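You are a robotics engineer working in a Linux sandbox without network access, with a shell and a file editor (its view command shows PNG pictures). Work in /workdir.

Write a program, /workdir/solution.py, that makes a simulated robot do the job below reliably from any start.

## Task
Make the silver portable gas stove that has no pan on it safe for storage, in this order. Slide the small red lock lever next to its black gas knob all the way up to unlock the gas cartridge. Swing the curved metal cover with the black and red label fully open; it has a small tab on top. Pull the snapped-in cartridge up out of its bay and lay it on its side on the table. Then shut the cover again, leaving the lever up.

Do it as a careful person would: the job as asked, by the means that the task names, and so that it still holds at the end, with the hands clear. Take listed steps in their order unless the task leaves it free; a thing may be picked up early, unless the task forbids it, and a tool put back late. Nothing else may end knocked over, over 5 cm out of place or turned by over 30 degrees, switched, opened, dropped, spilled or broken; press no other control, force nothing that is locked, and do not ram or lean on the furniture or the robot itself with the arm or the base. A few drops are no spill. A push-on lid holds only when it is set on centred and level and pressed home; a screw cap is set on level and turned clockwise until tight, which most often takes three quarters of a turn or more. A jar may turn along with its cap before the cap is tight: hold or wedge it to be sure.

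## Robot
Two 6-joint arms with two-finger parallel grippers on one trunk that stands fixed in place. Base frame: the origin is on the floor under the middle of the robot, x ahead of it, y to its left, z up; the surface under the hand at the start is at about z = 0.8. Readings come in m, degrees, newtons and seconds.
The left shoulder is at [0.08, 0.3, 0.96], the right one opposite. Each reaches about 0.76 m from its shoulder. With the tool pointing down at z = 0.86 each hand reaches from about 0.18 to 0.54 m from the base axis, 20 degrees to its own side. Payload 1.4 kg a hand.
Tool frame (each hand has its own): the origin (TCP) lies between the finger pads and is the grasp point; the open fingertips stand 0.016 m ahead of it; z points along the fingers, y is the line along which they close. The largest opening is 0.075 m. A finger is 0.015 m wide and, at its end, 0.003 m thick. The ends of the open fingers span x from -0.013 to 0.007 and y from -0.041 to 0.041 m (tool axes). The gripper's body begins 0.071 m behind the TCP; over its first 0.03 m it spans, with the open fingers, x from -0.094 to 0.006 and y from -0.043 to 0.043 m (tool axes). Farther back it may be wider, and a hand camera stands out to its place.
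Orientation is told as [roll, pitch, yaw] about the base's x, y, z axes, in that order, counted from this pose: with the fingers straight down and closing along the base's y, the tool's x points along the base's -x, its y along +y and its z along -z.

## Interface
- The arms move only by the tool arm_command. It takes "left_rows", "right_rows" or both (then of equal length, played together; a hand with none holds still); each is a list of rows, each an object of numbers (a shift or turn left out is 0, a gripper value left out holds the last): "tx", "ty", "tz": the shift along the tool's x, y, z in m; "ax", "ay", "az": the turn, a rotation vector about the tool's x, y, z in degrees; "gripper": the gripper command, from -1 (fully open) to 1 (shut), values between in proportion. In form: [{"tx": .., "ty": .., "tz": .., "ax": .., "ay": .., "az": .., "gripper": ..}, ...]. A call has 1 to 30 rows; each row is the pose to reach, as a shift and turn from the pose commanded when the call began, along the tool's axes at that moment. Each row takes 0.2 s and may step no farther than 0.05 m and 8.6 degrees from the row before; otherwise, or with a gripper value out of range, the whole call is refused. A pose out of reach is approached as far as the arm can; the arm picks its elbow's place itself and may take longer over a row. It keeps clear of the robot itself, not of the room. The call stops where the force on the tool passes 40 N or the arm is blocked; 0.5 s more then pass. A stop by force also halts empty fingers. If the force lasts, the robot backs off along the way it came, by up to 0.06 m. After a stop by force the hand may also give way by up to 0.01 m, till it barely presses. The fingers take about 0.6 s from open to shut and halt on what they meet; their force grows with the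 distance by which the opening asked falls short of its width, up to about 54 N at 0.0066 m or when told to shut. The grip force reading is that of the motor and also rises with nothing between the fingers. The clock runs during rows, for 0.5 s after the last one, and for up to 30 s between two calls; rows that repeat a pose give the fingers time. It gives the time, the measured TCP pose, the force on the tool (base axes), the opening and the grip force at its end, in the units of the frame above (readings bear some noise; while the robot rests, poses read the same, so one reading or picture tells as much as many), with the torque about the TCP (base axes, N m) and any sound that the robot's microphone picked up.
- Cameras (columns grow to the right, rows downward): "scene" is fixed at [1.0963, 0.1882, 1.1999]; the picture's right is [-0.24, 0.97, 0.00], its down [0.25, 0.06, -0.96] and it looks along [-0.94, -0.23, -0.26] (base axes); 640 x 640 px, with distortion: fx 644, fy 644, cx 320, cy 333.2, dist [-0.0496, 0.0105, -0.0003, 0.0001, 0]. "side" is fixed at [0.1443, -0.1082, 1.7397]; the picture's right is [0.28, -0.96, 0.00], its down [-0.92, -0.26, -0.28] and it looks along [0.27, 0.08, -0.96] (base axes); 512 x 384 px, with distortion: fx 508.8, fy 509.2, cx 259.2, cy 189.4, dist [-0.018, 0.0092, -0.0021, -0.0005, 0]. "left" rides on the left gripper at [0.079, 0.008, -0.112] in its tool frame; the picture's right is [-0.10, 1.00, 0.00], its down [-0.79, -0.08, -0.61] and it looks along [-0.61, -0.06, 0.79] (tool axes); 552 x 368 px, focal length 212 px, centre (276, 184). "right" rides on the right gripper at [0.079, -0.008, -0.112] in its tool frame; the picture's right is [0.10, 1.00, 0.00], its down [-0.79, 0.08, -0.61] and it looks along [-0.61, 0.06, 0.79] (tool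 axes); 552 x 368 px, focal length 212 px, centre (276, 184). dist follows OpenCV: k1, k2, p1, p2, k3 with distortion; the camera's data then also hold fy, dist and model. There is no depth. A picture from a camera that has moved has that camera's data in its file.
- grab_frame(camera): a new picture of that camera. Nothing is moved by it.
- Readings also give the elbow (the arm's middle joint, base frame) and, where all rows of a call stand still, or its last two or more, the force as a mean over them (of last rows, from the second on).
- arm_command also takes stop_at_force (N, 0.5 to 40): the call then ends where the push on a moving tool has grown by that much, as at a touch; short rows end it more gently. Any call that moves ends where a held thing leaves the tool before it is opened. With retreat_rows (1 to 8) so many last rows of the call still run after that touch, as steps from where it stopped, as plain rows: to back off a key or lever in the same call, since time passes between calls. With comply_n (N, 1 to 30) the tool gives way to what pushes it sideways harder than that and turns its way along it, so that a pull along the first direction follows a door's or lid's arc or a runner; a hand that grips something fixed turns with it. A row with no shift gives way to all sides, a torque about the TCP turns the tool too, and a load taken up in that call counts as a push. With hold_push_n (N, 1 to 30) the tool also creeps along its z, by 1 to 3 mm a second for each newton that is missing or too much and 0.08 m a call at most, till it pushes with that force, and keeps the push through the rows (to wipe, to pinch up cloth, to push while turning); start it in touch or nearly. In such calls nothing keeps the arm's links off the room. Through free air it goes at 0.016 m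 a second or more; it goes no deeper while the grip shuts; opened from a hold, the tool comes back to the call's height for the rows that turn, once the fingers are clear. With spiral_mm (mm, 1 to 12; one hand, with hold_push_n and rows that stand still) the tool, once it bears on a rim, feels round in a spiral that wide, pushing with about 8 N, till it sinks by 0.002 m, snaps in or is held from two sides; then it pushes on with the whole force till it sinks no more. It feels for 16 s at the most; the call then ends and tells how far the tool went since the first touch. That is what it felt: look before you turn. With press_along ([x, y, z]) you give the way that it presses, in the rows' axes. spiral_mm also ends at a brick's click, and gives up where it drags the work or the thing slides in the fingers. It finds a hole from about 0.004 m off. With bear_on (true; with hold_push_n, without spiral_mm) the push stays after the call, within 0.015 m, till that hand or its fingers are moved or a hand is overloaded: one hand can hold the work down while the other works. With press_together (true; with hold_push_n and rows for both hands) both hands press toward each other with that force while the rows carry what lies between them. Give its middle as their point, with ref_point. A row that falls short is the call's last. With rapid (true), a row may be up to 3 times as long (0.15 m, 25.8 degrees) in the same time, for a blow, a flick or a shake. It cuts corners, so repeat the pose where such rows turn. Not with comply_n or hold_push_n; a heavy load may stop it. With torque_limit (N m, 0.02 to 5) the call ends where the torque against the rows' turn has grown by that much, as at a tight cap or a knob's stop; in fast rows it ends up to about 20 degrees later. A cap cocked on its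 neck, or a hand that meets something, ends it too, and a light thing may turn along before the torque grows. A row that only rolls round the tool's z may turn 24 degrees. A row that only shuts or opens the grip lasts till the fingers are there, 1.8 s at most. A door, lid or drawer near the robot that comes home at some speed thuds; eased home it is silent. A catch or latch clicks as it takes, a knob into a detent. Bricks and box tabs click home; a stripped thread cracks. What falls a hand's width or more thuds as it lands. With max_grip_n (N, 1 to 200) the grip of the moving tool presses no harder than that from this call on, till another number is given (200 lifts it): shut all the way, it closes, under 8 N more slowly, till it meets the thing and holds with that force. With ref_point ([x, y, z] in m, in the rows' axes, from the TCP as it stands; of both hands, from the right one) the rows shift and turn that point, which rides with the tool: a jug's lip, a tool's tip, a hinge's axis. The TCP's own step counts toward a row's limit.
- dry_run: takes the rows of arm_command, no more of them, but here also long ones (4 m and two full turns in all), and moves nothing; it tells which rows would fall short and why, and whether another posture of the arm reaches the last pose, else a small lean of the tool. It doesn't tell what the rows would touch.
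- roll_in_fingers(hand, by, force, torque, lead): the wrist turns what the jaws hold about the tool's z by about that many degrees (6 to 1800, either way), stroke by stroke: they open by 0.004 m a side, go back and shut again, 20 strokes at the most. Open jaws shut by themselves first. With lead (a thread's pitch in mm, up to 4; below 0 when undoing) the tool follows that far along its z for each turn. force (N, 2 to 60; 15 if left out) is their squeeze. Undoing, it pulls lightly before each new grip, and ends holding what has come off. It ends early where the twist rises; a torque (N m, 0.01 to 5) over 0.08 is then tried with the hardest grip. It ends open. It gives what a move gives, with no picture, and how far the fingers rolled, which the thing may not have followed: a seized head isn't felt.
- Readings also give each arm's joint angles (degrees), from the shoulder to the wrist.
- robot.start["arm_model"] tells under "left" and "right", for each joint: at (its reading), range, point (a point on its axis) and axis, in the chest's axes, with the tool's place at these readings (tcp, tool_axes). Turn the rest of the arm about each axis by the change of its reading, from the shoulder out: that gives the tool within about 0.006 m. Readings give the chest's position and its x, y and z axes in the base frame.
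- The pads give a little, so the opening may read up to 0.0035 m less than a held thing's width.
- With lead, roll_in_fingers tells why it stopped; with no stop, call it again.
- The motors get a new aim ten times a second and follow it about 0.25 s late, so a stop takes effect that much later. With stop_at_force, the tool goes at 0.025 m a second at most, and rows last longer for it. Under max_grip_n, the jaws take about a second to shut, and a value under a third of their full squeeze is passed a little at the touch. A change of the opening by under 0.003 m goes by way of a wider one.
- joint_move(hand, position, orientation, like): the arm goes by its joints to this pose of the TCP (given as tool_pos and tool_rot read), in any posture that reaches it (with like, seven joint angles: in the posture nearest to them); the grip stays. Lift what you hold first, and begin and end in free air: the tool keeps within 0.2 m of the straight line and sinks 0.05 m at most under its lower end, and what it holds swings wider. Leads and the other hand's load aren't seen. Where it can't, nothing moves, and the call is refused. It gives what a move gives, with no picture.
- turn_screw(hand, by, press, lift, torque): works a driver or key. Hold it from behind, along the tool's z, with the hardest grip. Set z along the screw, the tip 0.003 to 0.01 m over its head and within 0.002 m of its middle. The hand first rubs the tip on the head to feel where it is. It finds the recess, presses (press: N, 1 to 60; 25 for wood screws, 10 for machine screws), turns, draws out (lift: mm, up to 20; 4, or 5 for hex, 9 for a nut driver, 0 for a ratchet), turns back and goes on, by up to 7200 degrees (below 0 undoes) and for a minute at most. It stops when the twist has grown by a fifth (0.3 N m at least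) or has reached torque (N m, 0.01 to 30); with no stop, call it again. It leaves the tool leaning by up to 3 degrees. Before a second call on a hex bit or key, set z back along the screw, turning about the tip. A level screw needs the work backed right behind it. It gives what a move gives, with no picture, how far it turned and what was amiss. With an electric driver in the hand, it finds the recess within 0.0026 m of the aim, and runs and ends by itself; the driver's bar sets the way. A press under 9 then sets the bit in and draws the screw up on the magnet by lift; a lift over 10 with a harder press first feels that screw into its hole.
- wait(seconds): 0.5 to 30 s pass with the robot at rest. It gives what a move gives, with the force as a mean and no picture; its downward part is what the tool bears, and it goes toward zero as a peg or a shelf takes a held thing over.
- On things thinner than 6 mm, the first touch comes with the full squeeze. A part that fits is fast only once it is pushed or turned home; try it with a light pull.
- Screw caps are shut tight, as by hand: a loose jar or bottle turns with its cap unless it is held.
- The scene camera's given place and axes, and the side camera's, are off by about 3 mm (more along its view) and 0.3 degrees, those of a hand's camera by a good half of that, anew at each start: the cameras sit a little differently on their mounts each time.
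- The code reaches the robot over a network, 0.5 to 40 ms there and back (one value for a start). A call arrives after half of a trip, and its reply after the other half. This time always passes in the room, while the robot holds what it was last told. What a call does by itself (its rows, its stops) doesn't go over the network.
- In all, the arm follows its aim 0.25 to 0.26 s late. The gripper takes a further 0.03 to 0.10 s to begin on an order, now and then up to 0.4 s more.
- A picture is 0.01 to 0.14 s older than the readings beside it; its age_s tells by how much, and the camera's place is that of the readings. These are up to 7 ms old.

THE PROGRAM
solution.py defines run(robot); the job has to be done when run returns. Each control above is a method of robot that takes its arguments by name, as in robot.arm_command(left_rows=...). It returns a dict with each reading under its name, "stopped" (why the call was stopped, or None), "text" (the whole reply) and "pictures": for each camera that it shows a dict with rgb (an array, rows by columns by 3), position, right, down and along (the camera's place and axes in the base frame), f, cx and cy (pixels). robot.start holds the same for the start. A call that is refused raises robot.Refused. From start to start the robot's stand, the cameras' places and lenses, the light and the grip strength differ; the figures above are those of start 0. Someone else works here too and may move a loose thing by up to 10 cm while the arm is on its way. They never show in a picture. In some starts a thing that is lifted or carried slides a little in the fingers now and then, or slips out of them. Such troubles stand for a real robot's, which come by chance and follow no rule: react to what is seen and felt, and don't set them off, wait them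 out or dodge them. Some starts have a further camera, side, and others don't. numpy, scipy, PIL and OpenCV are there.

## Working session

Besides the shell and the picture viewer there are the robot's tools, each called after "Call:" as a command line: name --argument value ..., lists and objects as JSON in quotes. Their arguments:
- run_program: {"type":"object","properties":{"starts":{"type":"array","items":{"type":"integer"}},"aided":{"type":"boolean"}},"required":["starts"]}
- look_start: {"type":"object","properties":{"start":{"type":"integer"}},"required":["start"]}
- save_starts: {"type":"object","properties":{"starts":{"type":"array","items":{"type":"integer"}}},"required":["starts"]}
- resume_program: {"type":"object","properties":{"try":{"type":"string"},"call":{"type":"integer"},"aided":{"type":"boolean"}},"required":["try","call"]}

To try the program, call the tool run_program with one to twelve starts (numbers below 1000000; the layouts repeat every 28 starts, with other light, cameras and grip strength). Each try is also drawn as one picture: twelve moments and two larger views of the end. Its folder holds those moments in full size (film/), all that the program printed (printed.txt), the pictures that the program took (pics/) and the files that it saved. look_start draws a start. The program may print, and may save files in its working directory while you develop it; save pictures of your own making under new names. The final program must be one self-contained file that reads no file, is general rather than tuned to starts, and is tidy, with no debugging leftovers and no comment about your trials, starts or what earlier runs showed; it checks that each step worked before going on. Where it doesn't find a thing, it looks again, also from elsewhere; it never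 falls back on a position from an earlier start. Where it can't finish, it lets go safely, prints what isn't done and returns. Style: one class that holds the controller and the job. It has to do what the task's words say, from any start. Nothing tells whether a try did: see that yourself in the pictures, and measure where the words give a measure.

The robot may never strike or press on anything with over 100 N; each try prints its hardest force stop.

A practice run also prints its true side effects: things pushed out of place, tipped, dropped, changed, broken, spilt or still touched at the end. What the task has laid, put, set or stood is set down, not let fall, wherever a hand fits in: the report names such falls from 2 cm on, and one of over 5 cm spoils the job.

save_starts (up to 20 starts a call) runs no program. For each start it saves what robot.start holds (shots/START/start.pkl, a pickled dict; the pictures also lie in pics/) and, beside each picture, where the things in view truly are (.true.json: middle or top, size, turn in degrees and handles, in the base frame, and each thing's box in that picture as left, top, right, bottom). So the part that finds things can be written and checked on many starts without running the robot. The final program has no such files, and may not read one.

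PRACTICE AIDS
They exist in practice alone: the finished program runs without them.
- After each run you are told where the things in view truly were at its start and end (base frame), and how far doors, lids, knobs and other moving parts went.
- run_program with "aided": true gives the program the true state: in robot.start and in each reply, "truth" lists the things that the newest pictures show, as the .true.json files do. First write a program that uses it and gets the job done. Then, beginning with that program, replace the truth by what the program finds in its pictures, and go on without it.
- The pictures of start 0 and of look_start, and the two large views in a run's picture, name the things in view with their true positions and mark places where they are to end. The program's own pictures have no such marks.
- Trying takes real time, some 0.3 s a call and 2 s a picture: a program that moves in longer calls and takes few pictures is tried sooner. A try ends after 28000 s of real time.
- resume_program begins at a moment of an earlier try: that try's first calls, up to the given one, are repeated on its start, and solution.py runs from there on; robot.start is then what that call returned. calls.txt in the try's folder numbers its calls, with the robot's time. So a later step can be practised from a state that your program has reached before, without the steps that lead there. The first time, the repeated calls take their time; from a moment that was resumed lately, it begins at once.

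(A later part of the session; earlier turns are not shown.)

```bash
cd /workdir; cat > show_truth.py <<'E'
import json,glob,pickle,sys,os
for s in range(40):
    d=pickle.load(open(f'shots/{s}/start.pkl','rb'))
    th={}
    for f in glob.glob(f'shots/{s}/pics/*.true.json'):
        for t in json.load(open(f))['things']: th[t['name']]=t
    print('==',s,list(d['pictures']),d['pictures']['scene']['position'],d['pictures']['scene']['rgb'].shape,d['pictures']['scene']['f'],d['pictures']['right']['rgb'].shape,d['pictures']['right']['f'],d['right_tool_pos'])
    for n,t in th.items():
        print('    ',n,t['centre'],t.get('size',''),t.get('yaw',''),t.get('foot_top_z',''),t.get('now',''),t.get('shut_open',''))
E
python3 show_truth.py
```

```text
== 0 ['scene', 'right', 'left', 'side'] [1.0963 0.1882 1.1999] (640, 640, 3) 644.0 (368, 552, 3) 212.5 [0.3974, -0.2998, 0.8846]
     spare gas stove lock lever [0.376, -0.067, 0.832]    0.026 [0.0, 0.026]
     spare gas stove cartridge lid [0.506, -0.11, 0.873]    -0.0 [0.0, 105.0]
     spare gas stove [0.5, 0.002, 0.849] [0.296, 0.227, 0.098] -90.0 [0.8, 0.898]  
     spare gas stove gas knob [0.377, -0.104, 0.847]    -0.0 [0.0, -150.0]
     gas cartridge [0.51, -0.099, 0.852] [0.066, 0.184, 0.066] -90.0 [0.819, 0.885]  
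     tea towel [0.75, 0.468, 0.803]     
     steel bowl [0.64, -0.645, 0.83] [0.122, 0.119, 0.061] 90.0 [0.8, 0.861]  
== 1 ['scene', 'right', 'left', 'side'] [ 0.6785 -0.6945  1.3068] (640, 640, 3) 834.5 (368, 552, 3) 212.5 [0.3981, -0.303, 0.8847]
     spare gas stove lock lever [0.476, -0.017, 0.832]    0.026 [0.0, 0.026]
     spare gas stove cartridge lid [0.606, -0.06, 0.873]    -0.0 [0.0, 105.0]
     spare gas stove [0.6, 0.052, 0.849] [0.296, 0.227, 0.098] -90.0 [0.8, 0.898]  
     spare gas stove gas knob [0.477, -0.054, 0.847]    -0.0 [0.0, -150.0]
     gas cartridge [0.61, -0.049, 0.852] [0.066, 0.184, 0.066] -90.0 [0.819, 0.885]  
== 2 ['scene', 'right', 'left', 'side'] [-0.149   0.9013  1.4371] (640, 640, 3) 834.5 (368, 552, 3) 212.5 [0.3973, -0.3027, 0.8846]
     spare gas stove lock lever [0.376, -0.017, 0.832]    0.026 [0.0, 0.026]
     spare gas stove cartridge lid [0.506, -0.06, 0.873]    -0.0 [0.0, 105.0]
     spare gas stove [0.5, 0.052, 0.849] [0.296, 0.227, 0.098] -90.0 [0.8, 0.898]  
     spare gas stove gas knob [0.377, -0.054, 0.847]    -0.0 [0.0, -150.0]
     gas cartridge [0.51, -0.049, 0.852] [0.066, 0.184, 0.066] -90.0 [0.819, 0.885]  
     steel bowl [0.64, -0.595, 0.83] [0.122, 0.119, 0.061] 90.0 [0.8, 0.861]  
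     tea towel [0.75, 0.518, 0.803]     
== 3 ['scene', 'right', 'left', 'side'] [-0.1148  0.896   1.4274] (640, 640, 3) 834.5 (368, 552, 3) 212.5 [0.3972, -0.2996, 0.8842]
     spare gas stove lock lever [0.426, -0.017, 0.832]    0.026 [0.0, 0.026]
     spare gas stove cartridge lid [0.556, -0.06, 0.873]    -0.0 [0.0, 105.0]
     spare gas stove [0.55, 0.052, 0.849] [0.296, 0.227, 0.098] -90.0 [0.8, 0.898]  
     spare gas stove gas knob [0.427, -0.054, 0.847]    -0.0 [0.0, -150.0]
     gas cartridge [0.56, -0.049, 0.852] [0.066, 0.184, 0.066] -90.0 [0.819, 0.885]  
     steel bowl [0.69, -0.595, 0.83] [0.122, 0.119, 0.061] 90.0 [0.8, 0.861]  
== 4 ['scene', 'right', 'left', 'side'] [0.106  1.0312 1.3779] (640, 640, 3) 834.5 (368, 552, 3) 212.5 [0.3977, -0.2993, 0.8846]
     spare gas stove lock lever [0.376, -0.067, 0.832]    0.026 [0.0, 0.026]
     spare gas stove cartridge lid [0.506, -0.11, 0.873]    -0.0 [0.0, 105.0]
     spare gas stove [0.5, 0.002, 0.849] [0.296, 0.227, 0.098] -90.0 [0.8, 0.898]  
     spare gas stove gas knob [0.377, -0.104, 0.847]    -0.0 [0.0, -150.0]
     gas cartridge [0.51, -0.099, 0.852] [0.066, 0.184, 0.066] -90.0 [0.819, 0.885]  
     tea towel [0.75, 0.468, 0.803]     
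     steel bowl [0.64, -0.645, 0.83] [0.122, 0.119, 0.061] 90.0 [0.8, 0.861]  
== 5 ['scene', 'right', 'left', 'side'] [0.9949 0.5506 1.1828] (640, 640, 3) 660.2 (368, 552, 3) 212.5 [0.3989, -0.2993, 0.8847]
     spare gas stove lock lever [0.476, -0.017, 0.832]    0.026 [0.0, 0.026]
     spare gas stove cartridge lid [0.606, -0.06, 0.873]    -0.0 [0.0, 105.0]
     spare gas stove [0.6, 0.052, 0.849] [0.296, 0.227, 0.098] -90.0 [0.8, 0.898]  
     spare gas stove gas knob [0.477, -0.054, 0.847]    -0.0 [0.0, -150.0]
     gas cartridge [0.61, -0.049, 0.852] [0.066, 0.184, 0.066] -90.0 [0.819, 0.885]  
== 6 ['scene', 'right', 'left', 'side'] [-0.0522  0.939   1.4657] (640, 640, 3) 834.5 (368, 552, 3) 212.5 [0.397, -0.3028, 0.8843]
     spare gas stove lock lever [0.376, -0.017, 0.832]    0.026 [0.0, 0.026]
     spare gas stove cartridge lid [0.506, -0.06, 0.873]    -0.0 [0.0, 105.0]
     spare gas stove [0.5, 0.052, 0.849] [0.296, 0.227, 0.098] -90.0 [0.8, 0.898]  
     spare gas stove gas knob [0.377, -0.054, 0.847]    -0.0 [0.0, -150.0]
     gas cartridge [0.51, -0.049, 0.852] [0.066, 0.184, 0.066] -90.0 [0.819, 0.885]  
     steel bowl [0.64, -0.595, 0.83] [0.122, 0.119, 0.061] 90.0 [0.8, 0.861]  
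     tea towel [0.75, 0.518, 0.803]     
== 7 ['scene', 'right', 'left', 'side'] [-0.0757 -0.5827  1.1481] (640, 640, 3) 792.9 (368, 552, 3) 212.5 [0.3941, -0.3025, 0.8846]
     spare gas stove lock lever [0.426, -0.017, 0.832]    0.026 [0.0, 0.026]
     spare gas stove cartridge lid [0.556, -0.06, 0.873]    -0.0 [0.0, 105.0]
     spare gas stove [0.55, 0.052, 0.849] [0.296, 0.227, 0.098] -90.0 [0.8, 0.898]  
     spare gas stove gas knob [0.427, -0.054, 0.847]    -0.0 [0.0, -150.0]
     gas cartridge [0.56, -0.049, 0.852] [0.066, 0.184, 0.066] -90.0 [0.819, 0.885]  
     steel bowl [0.69, -0.595, 0.83] [0.122, 0.119, 0.061] 90.0 [0.8, 0.861]  
== 8 ['scene', 'right', 'left', 'side'] [2.2336 0.3544 1.7248] (640, 640, 3) 834.5 (368, 552, 3) 212.5 [0.3974, -0.3026, 0.8846]
     spare gas stove lock lever [0.376, -0.067, 0.832]    0.026 [0.0, 0.026]
     spare gas stove cartridge lid [0.506, -0.11, 0.873]    -0.0 [0.0, 105.0]
     spare gas stove [0.5, 0.002, 0.849] [0.296, 0.227, 0.098] -90.0 [0.8, 0.898]  
     spare gas stove gas knob [0.377, -0.104, 0.847]    -0.0 [0.0, -150.0]
     gas cartridge [0.51, -0.099, 0.852] [0.066, 0.184, 0.066] -90.0 [0.819, 0.885]  
     tea towel [0.75, 0.468, 0.803]     
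     steel bowl [0.64, -0.645, 0.83] [0.122, 0.119, 0.061] 90.0 [0.8, 0.861]  
== 9 ['scene', 'right', 'left', 'side'] [0.6166 0.7191 1.281 ] (640, 640, 3) 834.5 (368, 552, 3) 212.5 [0.3964, -0.2994, 0.8843]
     spare gas stove lock lever [0.476, -0.017, 0.832]    0.026 [0.0, 0.026]
     spare gas stove cartridge lid [0.606, -0.06, 0.873]    -0.0 [0.0, 105.0]
     spare gas stove [0.6, 0.052, 0.849] [0.296, 0.227, 0.098] -90.0 [0.8, 0.898]  
     spare gas stove gas knob [0.477, -0.054, 0.847]    -0.0 [0.0, -150.0]
     gas cartridge [0.61, -0.049, 0.852] [0.066, 0.184, 0.066] -90.0 [0.819, 0.885]  
== 10 ['scene', 'right', 'left', 'side'] [-0.0646 -0.9503  1.4329] (640, 640, 3) 834.5 (368, 552, 3) 212.5 [0.3981, -0.3031, 0.8846]
     spare gas stove lock lever [0.376, -0.017, 0.832]    0.026 [0.0, 0.026]
     spare gas stove cartridge lid [0.506, -0.06, 0.873]    -0.0 [0.0, 105.0]
     spare gas stove [0.5, 0.052, 0.849] [0.296, 0.227, 0.098] -90.0 [0.8, 0.898]  
     spare gas stove gas knob [0.377, -0.054, 0.847]    -0.0 [0.0, -150.0]
     gas cartridge [0.51, -0.049, 0.852] [0.066, 0.184, 0.066] -90.0 [0.819, 0.885]  
     steel bowl [0.64, -0.595, 0.83] [0.122, 0.119, 0.061] 90.0 [0.8, 0.861]  
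     tea towel [0.75, 0.518, 0.803]     
== 11 ['scene', 'right', 'left', 'side'] [1.1234 0.2235 1.2385] (640, 640, 3) 700.2 (368, 552, 3) 212.5 [0.3967, -0.3028, 0.8845]
     spare gas stove lock lever [0.426, -0.017, 0.832]    0.026 [0.0, 0.026]
     spare gas stove cartridge lid [0.556, -0.06, 0.873]    -0.0 [0.0, 105.0]
     spare gas stove [0.55, 0.052, 0.849] [0.296, 0.227, 0.098] -90.0 [0.8, 0.898]  
     spare gas stove gas knob [0.427, -0.054, 0.847]    -0.0 [0.0, -150.0]
     gas cartridge [0.56, -0.049, 0.852] [0.066, 0.184, 0.066] -90.0 [0.819, 0.885]  
     steel bowl [0.69, -0.595, 0.83] [0.122, 0.119, 0.061] 90.0 [0.8, 0.861]  
== 12 ['scene', 'right', 'left', 'side'] [0.6661 0.7025 1.2925] (640, 640, 3) 834.5 (368, 552, 3) 212.5 [0.3969, -0.3025, 0.8844]
     spare gas stove lock lever [0.476, -0.017, 0.832]    0.026 [0.0, 0.026]
     spare gas stove cartridge lid [0.606, -0.06, 0.873]    -0.0 [0.0, 105.0]
     spare gas stove [0.6, 0.052, 0.849] [0.296, 0.227, 0.098] -90.0 [0.8, 0.898]  
     spare gas stove gas knob [0.477, -0.054, 0.847]    -0.0 [0.0, -150.0]
     gas cartridge [0.61, -0.049, 0.852] [0.066, 0.184, 0.066] -90.0 [0.819, 0.885]  
== 13 ['scene', 'right', 'left', 'side'] [-0.2165 -0.8799  1.4006] (640, 640, 3) 834.5 (368, 552, 3) 212.5 [0.3974, -0.3031, 0.8844]
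     spare gas stove lock lever [0.376, -0.017, 0.832]    0.026 [0.0, 0.026]
     spare gas stove cartridge lid [0.506, -0.06, 0.873]    -0.0 [0.0, 105.0]
     spare gas stove [0.5, 0.052, 0.849] [0.296, 0.227, 0.098] -90.0 [0.8, 0.898]  
     spare gas stove gas knob [0.377, -0.054, 0.847]    -0.0 [0.0, -150.0]
     gas cartridge [0.51, -0.049, 0.852] [0.066, 0.184, 0.066] -90.0 [0.819, 0.885]  
     steel bowl [0.64, -0.595, 0.83] [0.122, 0.119, 0.061] 90.0 [0.8, 0.861]  
     tea towel [0.75, 0.518, 0.803]     
== 14 ['scene', 'right', 'left', 'side'] [1.1192 0.2793 1.2014] (640, 640, 3) 691.0 (368, 552, 3) 212.5 [0.3974, -0.303, 0.8844]
     spare gas stove lock lever [0.426, -0.017, 0.832]    0.026 [0.0, 0.026]
     spare gas stove cartridge lid [0.556, -0.06, 0.873]    -0.0 [0.0, 105.0]
     spare gas stove [0.55, 0.052, 0.849] [0.296, 0.227, 0.098] -90.0 [0.8, 0.898]  
     spare gas stove gas knob [0.427, -0.054, 0.847]    -0.0 [0.0, -150.0]
     gas cartridge [0.56, -0.049, 0.852] [0.066, 0.184, 0.066] -90.0 [0.819, 0.885]  
     steel bowl [0.69, -0.595, 0.83] [0.122, 0.119, 0.061] 90.0 [0.8, 0.861]  
== 15 ['scene', 'right', 'left', 'side'] [0.9818 0.3565 1.3191] (640, 640, 3) 716.9 (368, 552, 3) 212.5 [0.397, -0.2998, 0.8843]
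     spare gas stove lock lever [0.376, -0.017, 0.832]    0.026 [0.0, 0.026]
     spare gas stove cartridge lid [0.506, -0.06, 0.873]    -0.0 [0.0, 105.0]
     spare gas stove [0.5, 0.052, 0.849] [0.296, 0.227, 0.098] -90.0 [0.8, 0.898]  
     spare gas stove gas knob [0.377, -0.054, 0.847]    -0.0 [0.0, -150.0]
     gas cartridge [0.51, -0.049, 0.852] [0.066, 0.184, 0.066] -90.0 [0.819, 0.885]  
     steel bowl [0.64, -0.595, 0.83] [0.122, 0.119, 0.061] 90.0 [0.8, 0.861]  
     tea towel [0.75, 0.518, 0.803]     
== 16 ['scene', 'right', 'left', 'side'] [ 0.0202 -0.6068  1.2724] (640, 640, 3) 824.7 (368, 552, 3) 212.5 [0.3984, -0.2994, 0.8846]
     spare gas stove lock lever [0.426, -0.017, 0.832]    0.026 [0.0, 0.026]
     spare gas stove cartridge lid [0.556, -0.06, 0.873]    -0.0 [0.0, 105.0]
     spare gas stove [0.55, 0.052, 0.849] [0.296, 0.227, 0.098] -90.0 [0.8, 0.898]  
     spare gas stove gas knob [0.427, -0.054, 0.847]    -0.0 [0.0, -150.0]
     gas cartridge [0.56, -0.049, 0.852] [0.066, 0.184, 0.066] -90.0 [0.819, 0.885]  
     steel bowl [0.69, -0.595, 0.83] [0.122, 0.119, 0.061] 90.0 [0.8, 0.861]  
== 17 ['scene', 'right', 'left', 'side'] [-0.0304 -0.6584  1.117 ] (640, 640, 3) 756.7 (368, 552, 3) 212.5 [0.394, -0.3029, 0.8843]
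     spare gas stove lock lever [0.376, -0.017, 0.832]    0.026 [0.0, 0.026]
     spare gas stove cartridge lid [0.506, -0.06, 0.873]    -0.0 [0.0, 105.0]
     spare gas stove [0.5, 0.052, 0.849] [0.296, 0.227, 0.098] -90.0 [0.8, 0.898]  
     spare gas stove gas knob [0.377, -0.054, 0.847]    -0.0 [0.0, -150.0]
     gas cartridge [0.51, -0.049, 0.852] [0.066, 0.184, 0.066] -90.0 [0.819, 0.885]  
     steel bowl [0.64, -0.595, 0.83] [0.122, 0.119, 0.061] 90.0 [0.8, 0.861]  
     tea towel [0.75, 0.518, 0.803]     
== 18 ['scene', 'right', 'left', 'side'] [1.1274 0.2397 1.2103] (640, 640, 3) 696.3 (368, 552, 3) 212.5 [0.3992, -0.2996, 0.8844]
     spare gas stove lock lever [0.426, -0.017, 0.832]    0.026 [0.0, 0.026]
     spare gas stove cartridge lid [0.556, -0.06, 0.873]    -0.0 [0.0, 105.0]
     spare gas stove [0.55, 0.052, 0.849] [0.296, 0.227, 0.098] -90.0 [0.8, 0.898]  
     spare gas stove gas knob [0.427, -0.054, 0.847]    -0.0 [0.0, -150.0]
     gas cartridge [0.56, -0.049, 0.852] [0.066, 0.184, 0.066] -90.0 [0.819, 0.885]  
     steel bowl [0.69, -0.595, 0.83] [0.122, 0.119, 0.061] 90.0 [0.8, 0.861]  
== 19 ['scene', 'right', 'left', 'side'] [0.0764 0.6781 1.2389] (640, 640, 3) 834.5 (368, 552, 3) 212.5 [0.398, -0.3, 0.8847]
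     spare gas stove lock lever [0.376, -0.017, 0.832]    0.026 [0.0, 0.026]
     spare gas stove cartridge lid [0.506, -0.06, 0.873]    -0.0 [0.0, 105.0]
     spare gas stove [0.5, 0.052, 0.849] [0.296, 0.227, 0.098] -90.0 [0.8, 0.898]  
     spare gas stove gas knob [0.377, -0.054, 0.847]    -0.0 [0.0, -150.0]
     gas cartridge [0.51, -0.049, 0.852] [0.066, 0.184, 0.066] -90.0 [0.819, 0.885]  
     steel bowl [0.64, -0.595, 0.83] [0.122, 0.119, 0.061] 90.0 [0.8, 0.861]  
     tea towel [0.75, 0.518, 0.803]     
== 20 ['scene', 'right', 'left', 'side'] [-0.0756  0.9209  1.4176] (640, 640, 3) 834.5 (368, 552, 3) 212.5 [0.3986, -0.3026, 0.8845]
     spare gas stove lock lever [0.426, -0.017, 0.832]    0.026 [0.0, 0.026]
     spare gas stove cartridge lid [0.556, -0.06, 0.873]    -0.0 [0.0, 105.0]
     spare gas stove [0.55, 0.052, 0.849] [0.296, 0.227, 0.098] -90.0 [0.8, 0.898]  
     spare gas stove gas knob [0.427, -0.054, 0.847]    -0.0 [0.0, -150.0]
     gas cartridge [0.56, -0.049, 0.852] [0.066, 0.184, 0.066] -90.0 [0.819, 0.885]  
     steel bowl [0.69, -0.595, 0.83] [0.122, 0.119, 0.061] 90.0 [0.8, 0.861]  
== 21 ['scene', 'right', 'left', 'side'] [1.1622 0.1344 1.1855] (640, 640, 3) 678.7 (368, 552, 3) 212.5 [0.394, -0.2998, 0.8845]
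     spare gas stove lock lever [0.426, -0.017, 0.832]    0.026 [0.0, 0.026]
     spare gas stove cartridge lid [0.556, -0.06, 0.873]    -0.0 [0.0, 105.0]
     spare gas stove [0.55, 0.052, 0.849] [0.296, 0.227, 0.098] -90.0 [0.8, 0.898]  
     spare gas stove gas knob [0.427, -0.054, 0.847]    -0.0 [0.0, -150.0]
     gas cartridge [0.56, -0.049, 0.852] [0.066, 0.184, 0.066] -90.0 [0.819, 0.885]  
     steel bowl [0.69, -0.595, 0.83] [0.122, 0.119, 0.061] 90.0 [0.8, 0.861]  
== 22 ['scene', 'right', 'left', 'side'] [1.1376 0.2067 1.2076] (640, 640, 3) 690.1 (368, 552, 3) 212.5 [0.3968, -0.3002, 0.8845]
     spare gas stove lock lever [0.426, -0.017, 0.832]    0.026 [0.0, 0.026]
     spare gas stove cartridge lid [0.556, -0.06, 0.873]    -0.0 [0.0, 105.0]
     spare gas stove [0.55, 0.052, 0.849] [0.296, 0.227, 0.098] -90.0 [0.8, 0.898]  
     spare gas stove gas knob [0.427, -0.054, 0.847]    -0.0 [0.0, -150.0]
     gas cartridge [0.56, -0.049, 0.852] [0.066, 0.184, 0.066] -90.0 [0.819, 0.885]  
     steel bowl [0.69, -0.595, 0.83] [0.122, 0.119, 0.061] 90.0 [0.8, 0.861]  
== 23 ['scene', 'right', 'left', 'side'] [1.1266 0.2017 1.2502] (640, 640, 3) 696.5 (368, 552, 3) 212.5 [0.3984, -0.3013, 0.8843]
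     spare gas stove lock lever [0.426, -0.017, 0.832]    0.026 [0.0, 0.026]
     spare gas stove cartridge lid [0.556, -0.06, 0.873]    -0.0 [0.0, 105.0]
     spare gas stove [0.55, 0.052, 0.849] [0.296, 0.227, 0.098] -90.0 [0.8, 0.898]  
     spare gas stove gas knob [0.427, -0.054, 0.847]    -0.0 [0.0, -150.0]
     gas cartridge [0.56, -0.049, 0.852] [0.066, 0.184, 0.066] -90.0 [0.819, 0.885]  
     steel bowl [0.69, -0.595, 0.83] [0.122, 0.119, 0.061] 90.0 [0.8, 0.861]  
== 24 ['scene', 'right', 'left', 'side'] [0.9402 0.5142 1.2704] (640, 640, 3) 696.2 (368, 552, 3) 212.5 [0.3993, -0.303, 0.8846]
     spare gas stove lock lever [0.426, -0.017, 0.832]    0.026 [0.0, 0.026]
     spare gas stove cartridge lid [0.556, -0.06, 0.873]    -0.0 [0.0, 105.0]
     spare gas stove [0.55, 0.052, 0.849] [0.296, 0.227, 0.098] -90.0 [0.8, 0.898]  
     spare gas stove gas knob [0.427, -0.054, 0.847]    -0.0 [0.0, -150.0]
     gas cartridge [0.56, -0.049, 0.852] [0.066, 0.184, 0.066] -90.0 [0.819, 0.885]  
     steel bowl [0.69, -0.595, 0.83] [0.122, 0.119, 0.061] 90.0 [0.8, 0.861]  
== 25 ['scene', 'right', 'left', 'side'] [0.9547 0.523  1.2227] (640, 640, 3) 834.5 (368, 552, 3) 212.5 [0.3934, -0.3031, 0.8844]
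     spare gas stove lock lever [0.426, -0.017, 0.832]    0.026 [0.0, 0.026]
     spare gas stove cartridge lid [0.556, -0.06, 0.873]    -0.0 [0.0, 105.0]
     spare gas stove [0.55, 0.052, 0.849] [0.296, 0.227, 0.098] -90.0 [0.8, 0.898]  
     spare gas stove gas knob [0.427, -0.054, 0.847]    -0.0 [0.0, -150.0]
     gas cartridge [0.56, -0.049, 0.852] [0.066, 0.184, 0.066] -90.0 [0.819, 0.885]  
     steel bowl [0.69, -0.595, 0.83] [0.122, 0.119, 0.061] 90.0 [0.8, 0.861]  
== 26 ['scene', 'right', 'left', 'side'] [1.1438 0.2    1.1941] (640, 640, 3) 689.3 (368, 552, 3) 212.5 [0.3982, -0.3005, 0.8832]
     spare gas stove lock lever [0.426, -0.017, 0.832]    0.026 [0.0, 0.026]
     spare gas stove cartridge lid [0.556, -0.06, 0.873]    -0.0 [0.0, 105.0]
     spare gas stove [0.55, 0.052, 0.849] [0.296, 0.227, 0.098] -90.0 [0.8, 0.898]  
     spare gas stove gas knob [0.427, -0.054, 0.847]    -0.0 [0.0, -150.0]
     gas cartridge [0.56, -0.049, 0.852] [0.066, 0.184, 0.066] -90.0 [0.819, 0.885]  
     steel bowl [0.69, -0.595, 0.83] [0.122, 0.119, 0.061] 90.0 [0.8, 0.861]  
== 27 ['scene', 'right', 'left', 'side'] [0.5906 1.3866 1.6188] (640, 640, 3) 834.5 (368, 552, 3) 212.5 [0.3969, -0.3004, 0.8845]
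     spare gas stove lock lever [0.426, -0.017, 0.832]    0.026 [0.0, 0.026]
     spare gas stove cartridge lid [0.556, -0.06, 0.873]    -0.0 [0.0, 105.0]
     spare gas stove [0.55, 0.052, 0.849] [0.296, 0.227, 0.098] -90.0 [0.8, 0.898]  
     spare gas stove gas knob [0.427, -0.054, 0.847]    -0.0 [0.0, -150.0]
     gas cartridge [0.56, -0.049, 0.852] [0.066, 0.184, 0.066] -90.0 [0.819, 0.885]  
     steel bowl [0.69, -0.595, 0.83] [0.122, 0.119, 0.061] 90.0 [0.8, 0.861]  
== 28 ['scene', 'right', 'left', 'side'] [0.2193 0.7104 1.2878] (640, 640, 3) 749.1 (368, 552, 3) 212.5 [0.3973, -0.2996, 0.8846]
     spare gas stove lock lever [0.376, -0.067, 0.832]    0.026 [0.0, 0.026]
     spare gas stove cartridge lid [0.506, -0.11, 0.873]    -0.0 [0.0, 105.0]
     spare gas stove [0.5, 0.002, 0.849] [0.296, 0.227, 0.098] -90.0 [0.8, 0.898]  
     spare gas stove gas knob [0.377, -0.104, 0.847]    -0.0 [0.0, -150.0]
     gas cartridge [0.51, -0.099, 0.852] [0.066, 0.184, 0.066] -90.0 [0.819, 0.885]  
     tea towel [0.75, 0.468, 0.803]     
     steel bowl [0.64, -0.645, 0.83] [0.122, 0.119, 0.061] 90.0 [0.8, 0.861]  
== 29 ['scene', 'right', 'left', 'side'] [0.6861 1.0617 1.3238] (640, 640, 3) 834.5 (368, 552, 3) 212.5 [0.3981, -0.3031, 0.8846]
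     spare gas stove lock lever [0.476, -0.017, 0.832]    0.026 [0.0, 0.026]
     spare gas stove cartridge lid [0.606, -0.06, 0.873]    -0.0 [0.0, 105.0]
     spare gas stove [0.6, 0.052, 0.849] [0.296, 0.227, 0.098] -90.0 [0.8, 0.898]  
     spare gas stove gas knob [0.477, -0.054, 0.847]    -0.0 [0.0, -150.0]
     gas cartridge [0.61, -0.049, 0.852] [0.066, 0.184, 0.066] -90.0 [0.819, 0.885]  
== 30 ['scene', 'right', 'left', 'side'] [-0.2869  1.2624  1.5658] (640, 640, 3) 834.5 (368, 552, 3) 212.5 [0.3973, -0.2995, 0.8846]
     spare gas stove lock lever [0.376, -0.017, 0.832]    0.026 [0.0, 0.026]
     spare gas stove cartridge lid [0.506, -0.06, 0.873]    -0.0 [0.0, 105.0]
     spare gas stove [0.5, 0.052, 0.849] [0.296, 0.227, 0.098] -90.0 [0.8, 0.898]  
     spare gas stove gas knob [0.377, -0.054, 0.847]    -0.0 [0.0, -150.0]
     gas cartridge [0.51, -0.049, 0.852] [0.066, 0.184, 0.066] -90.0 [0.819, 0.885]  
     steel bowl [0.64, -0.595, 0.83] [0.122, 0.119, 0.061] 90.0 [0.8, 0.861]  
     tea towel [0.75, 0.518, 0.803]     
== 31 ['scene', 'right', 'left', 'side'] [0.1599 0.6889 1.2507] (640, 640, 3) 781.5 (368, 552, 3) 212.5 [0.3976, -0.2999, 0.884]
     spare gas stove lock lever [0.426, -0.017, 0.832]    0.026 [0.0, 0.026]
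     spare gas stove cartridge lid [0.556, -0.06, 0.873]    -0.0 [0.0, 105.0]
     spare gas stove [0.55, 0.052, 0.849] [0.296, 0.227, 0.098] -90.0 [0.8, 0.898]  
     spare gas stove gas knob [0.427, -0.054, 0.847]    -0.0 [0.0, -150.0]
     gas cartridge [0.56, -0.049, 0.852] [0.066, 0.184, 0.066] -90.0 [0.819, 0.885]  
     steel bowl [0.69, -0.595, 0.83] [0.122, 0.119, 0.061] 90.0 [0.8, 0.861]  
== 32 ['scene', 'right', 'left', 'side'] [0.2326 0.728  1.2422] (640, 640, 3) 779.4 (368, 552, 3) 212.5 [0.3975, -0.3026, 0.8848]
     spare gas stove lock lever [0.376, -0.067, 0.832]    0.026 [0.0, 0.026]
     spare gas stove cartridge lid [0.506, -0.11, 0.873]    -0.0 [0.0, 105.0]
     spare gas stove [0.5, 0.002, 0.849] [0.296, 0.227, 0.098] -90.0 [0.8, 0.898]  
     spare gas stove gas knob [0.377, -0.104, 0.847]    -0.0 [0.0, -150.0]
     gas cartridge [0.51, -0.099, 0.852] [0.066, 0.184, 0.066] -90.0 [0.819, 0.885]  
     tea towel [0.75, 0.468, 0.803]     
     steel bowl [0.64, -0.645, 0.83] [0.122, 0.119, 0.061] 90.0 [0.8, 0.861]  
== 33 ['scene', 'right', 'left', 'side'] [ 0.6265 -1.1     1.2147] (640, 640, 3) 834.5 (368, 552, 3) 212.5 [0.3989, -0.2993, 0.8845]
     spare gas stove lock lever [0.476, -0.017, 0.832]    0.026 [0.0, 0.026]
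     spare gas stove cartridge lid [0.606, -0.06, 0.873]    -0.0 [0.0, 105.0]
     spare gas stove [0.6, 0.052, 0.849] [0.296, 0.227, 0.098] -90.0 [0.8, 0.898]  
     spare gas stove gas knob [0.477, -0.054, 0.847]    -0.0 [0.0, -150.0]
     gas cartridge [0.61, -0.049, 0.852] [0.066, 0.184, 0.066] -90.0 [0.819, 0.885]  
== 34 ['scene', 'right', 'left', 'side'] [-0.2726 -0.8847  1.2691] (640, 640, 3) 834.5 (368, 552, 3) 212.5 [0.3971, -0.2992, 0.8842]
     spare gas stove lock lever [0.376, -0.017, 0.832]    0.026 [0.0, 0.026]
     spare gas stove cartridge lid [0.506, -0.06, 0.873]    -0.0 [0.0, 105.0]
     spare gas stove [0.5, 0.052, 0.849] [0.296, 0.227, 0.098] -90.0 [0.8, 0.898]  
     spare gas stove gas knob [0.377, -0.054, 0.847]    -0.0 [0.0, -150.0]
     gas cartridge [0.51, -0.049, 0.852] [0.066, 0.184, 0.066] -90.0 [0.819, 0.885]  
     steel bowl [0.64, -0.595, 0.83] [0.122, 0.119, 0.061] 90.0 [0.8, 0.861]  
     tea towel [0.75, 0.518, 0.803]     
== 35 ['scene', 'right', 'left', 'side'] [0.1149 0.6708 1.2568] (640, 640, 3) 834.5 (368, 552, 3) 212.5 [0.3942, -0.3026, 0.8846]
     spare gas stove lock lever [0.426, -0.017, 0.832]    0.026 [0.0, 0.026]
     spare gas stove cartridge lid [0.556, -0.06, 0.873]    -0.0 [0.0, 105.0]
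     spare gas stove [0.55, 0.052, 0.849] [0.296, 0.227, 0.098] -90.0 [0.8, 0.898]  
     spare gas stove gas knob [0.427, -0.054, 0.847]    -0.0 [0.0, -150.0]
     gas cartridge [0.56, -0.049, 0.852] [0.066, 0.184, 0.066] -90.0 [0.819, 0.885]  
     steel bowl [0.69, -0.595, 0.83] [0.122, 0.119, 0.061] 90.0 [0.8, 0.861]  
== 36 ['scene', 'right', 'left', 'side'] [-0.2369  1.2642  1.6032] (640, 640, 3) 834.5 (368, 552, 3) 212.5 [0.3973, -0.3026, 0.8849]
     spare gas stove lock lever [0.376, -0.067, 0.832]    0.026 [0.0, 0.026]
     spare gas stove cartridge lid [0.506, -0.11, 0.873]    -0.0 [0.0, 105.0]
     spare gas stove [0.5, 0.002, 0.849] [0.296, 0.227, 0.098] -90.0 [0.8, 0.898]  
     spare gas stove gas knob [0.377, -0.104, 0.847]    -0.0 [0.0, -150.0]
     gas cartridge [0.51, -0.099, 0.852] [0.066, 0.184, 0.066] -90.0 [0.819, 0.885]  
     tea towel [0.75, 0.468, 0.803]     
     steel bowl [0.64, -0.645, 0.83] [0.122, 0.119, 0.061] 90.0 [0.8, 0.861]  
== 37 ['scene', 'right', 'left', 'side'] [1.1347 0.2669 1.3209] (640, 640, 3) 700.8 (368, 552, 3) 212.5 [0.3959, -0.3029, 0.8843]
     spare gas stove lock lever [0.476, -0.017, 0.832]    0.026 [0.0, 0.026]
     spare gas stove cartridge lid [0.606, -0.06, 0.873]    -0.0 [0.0, 105.0]
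     spare gas stove [0.6, 0.052, 0.849] [0.296, 0.227, 0.098] -90.0 [0.8, 0.898]  
     spare gas stove gas knob [0.477, -0.054, 0.847]    -0.0 [0.0, -150.0]
     gas cartridge [0.61, -0.049, 0.852] [0.066, 0.184, 0.066] -90.0 [0.819, 0.885]  
== 38 ['scene', 'right', 'left', 'side'] [ 0.0169 -0.6362  1.2844] (640, 640, 3) 767.2 (368, 552, 3) 212.5 [0.3984, -0.3029, 0.8845]
     spare gas stove lock lever [0.376, -0.017, 0.832]    0.026 [0.0, 0.026]
     spare gas stove cartridge lid [0.506, -0.06, 0.873]    -0.0 [0.0, 105.0]
     spare gas stove [0.5, 0.052, 0.849] [0.296, 0.227, 0.098] -90.0 [0.8, 0.898]  
     spare gas stove gas knob [0.377, -0.054, 0.847]    -0.0 [0.0, -150.0]
     gas cartridge [0.51, -0.049, 0.852] [0.066, 0.184, 0.066] -90.0 [0.819, 0.885]  
     steel bowl [0.64, -0.595, 0.83] [0.122, 0.119, 0.061] 90.0 [0.8, 0.861]  
     tea towel [0.75, 0.518, 0.803]     
== 39 ['scene', 'right', 'left', 'side'] [-0.0663 -0.5813  1.1832] (640, 640, 3) 801.7 (368, 552, 3) 212.5 [0.397, -0.303, 0.8846]
     spare gas stove lock lever [0.426, -0.017, 0.832]    0.026 [0.0, 0.026]
     spare gas stove cartridge lid [0.556, -0.06, 0.873]    -0.0 [0.0, 105.0]
     spare gas stove [0.55, 0.052, 0.849] [0.296, 0.227, 0.098] -90.0 [0.8, 0.898]  
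     spare gas stove gas knob [0.427, -0.054, 0.847]    -0.0 [0.0, -150.0]
     gas cartridge [0.56, -0.049, 0.852] [0.066, 0.184, 0.066] -90.0 [0.819, 0.885]  
     steel bowl [0.69, -0.595, 0.83] [0.122, 0.119, 0.061] 90.0 [0.8, 0.861]  
```

```bash
cd /workdir; mkdir -p view; cat > mont.py <<'E'
import sys,pickle,numpy as np,cv2
def mont(imgs,cols,labels=None):
    h=max(i.shape[0] for i in imgs); w=max(i.shape[1] for i in imgs)
    rows=(len(imgs)+cols-1)//cols
    out=np.zeros((rows*h,cols*w,3),np.uint8)
    for k,i in enumerate(imgs):
        i=np.ascontiguousarray(i).copy()
        if labels: cv2.putText(i,str(labels[k]),(5,20),0,0.7,(0,255,0),2)
        out[k//cols*h:k//cols*h+i.shape[0],k%cols*w:k%cols*w+i.shape[1]]=i
    return out
if __name__=='__main__':
    cam=sys.argv[1]; ss=[int(x) for x in sys.argv[4:]]
    imgs=[pickle.load(open(f'shots/{s}/start.pkl','rb'))['pictures'][cam]['rgb'] for s in ss]
    cv2.imwrite(sys.argv[2],mont(imgs,int(sys.argv[3]),ss)[:,:,::-1])
E
python3 mont.py scene view/sc1.png 3 1 2 3 7 8 10 15 16 17; python3 mont.py side view/sd1.png 4 0 1 2 3 4 5 6 7 8 9 10 11 12 13 14 15
```

```text
(no output)
```

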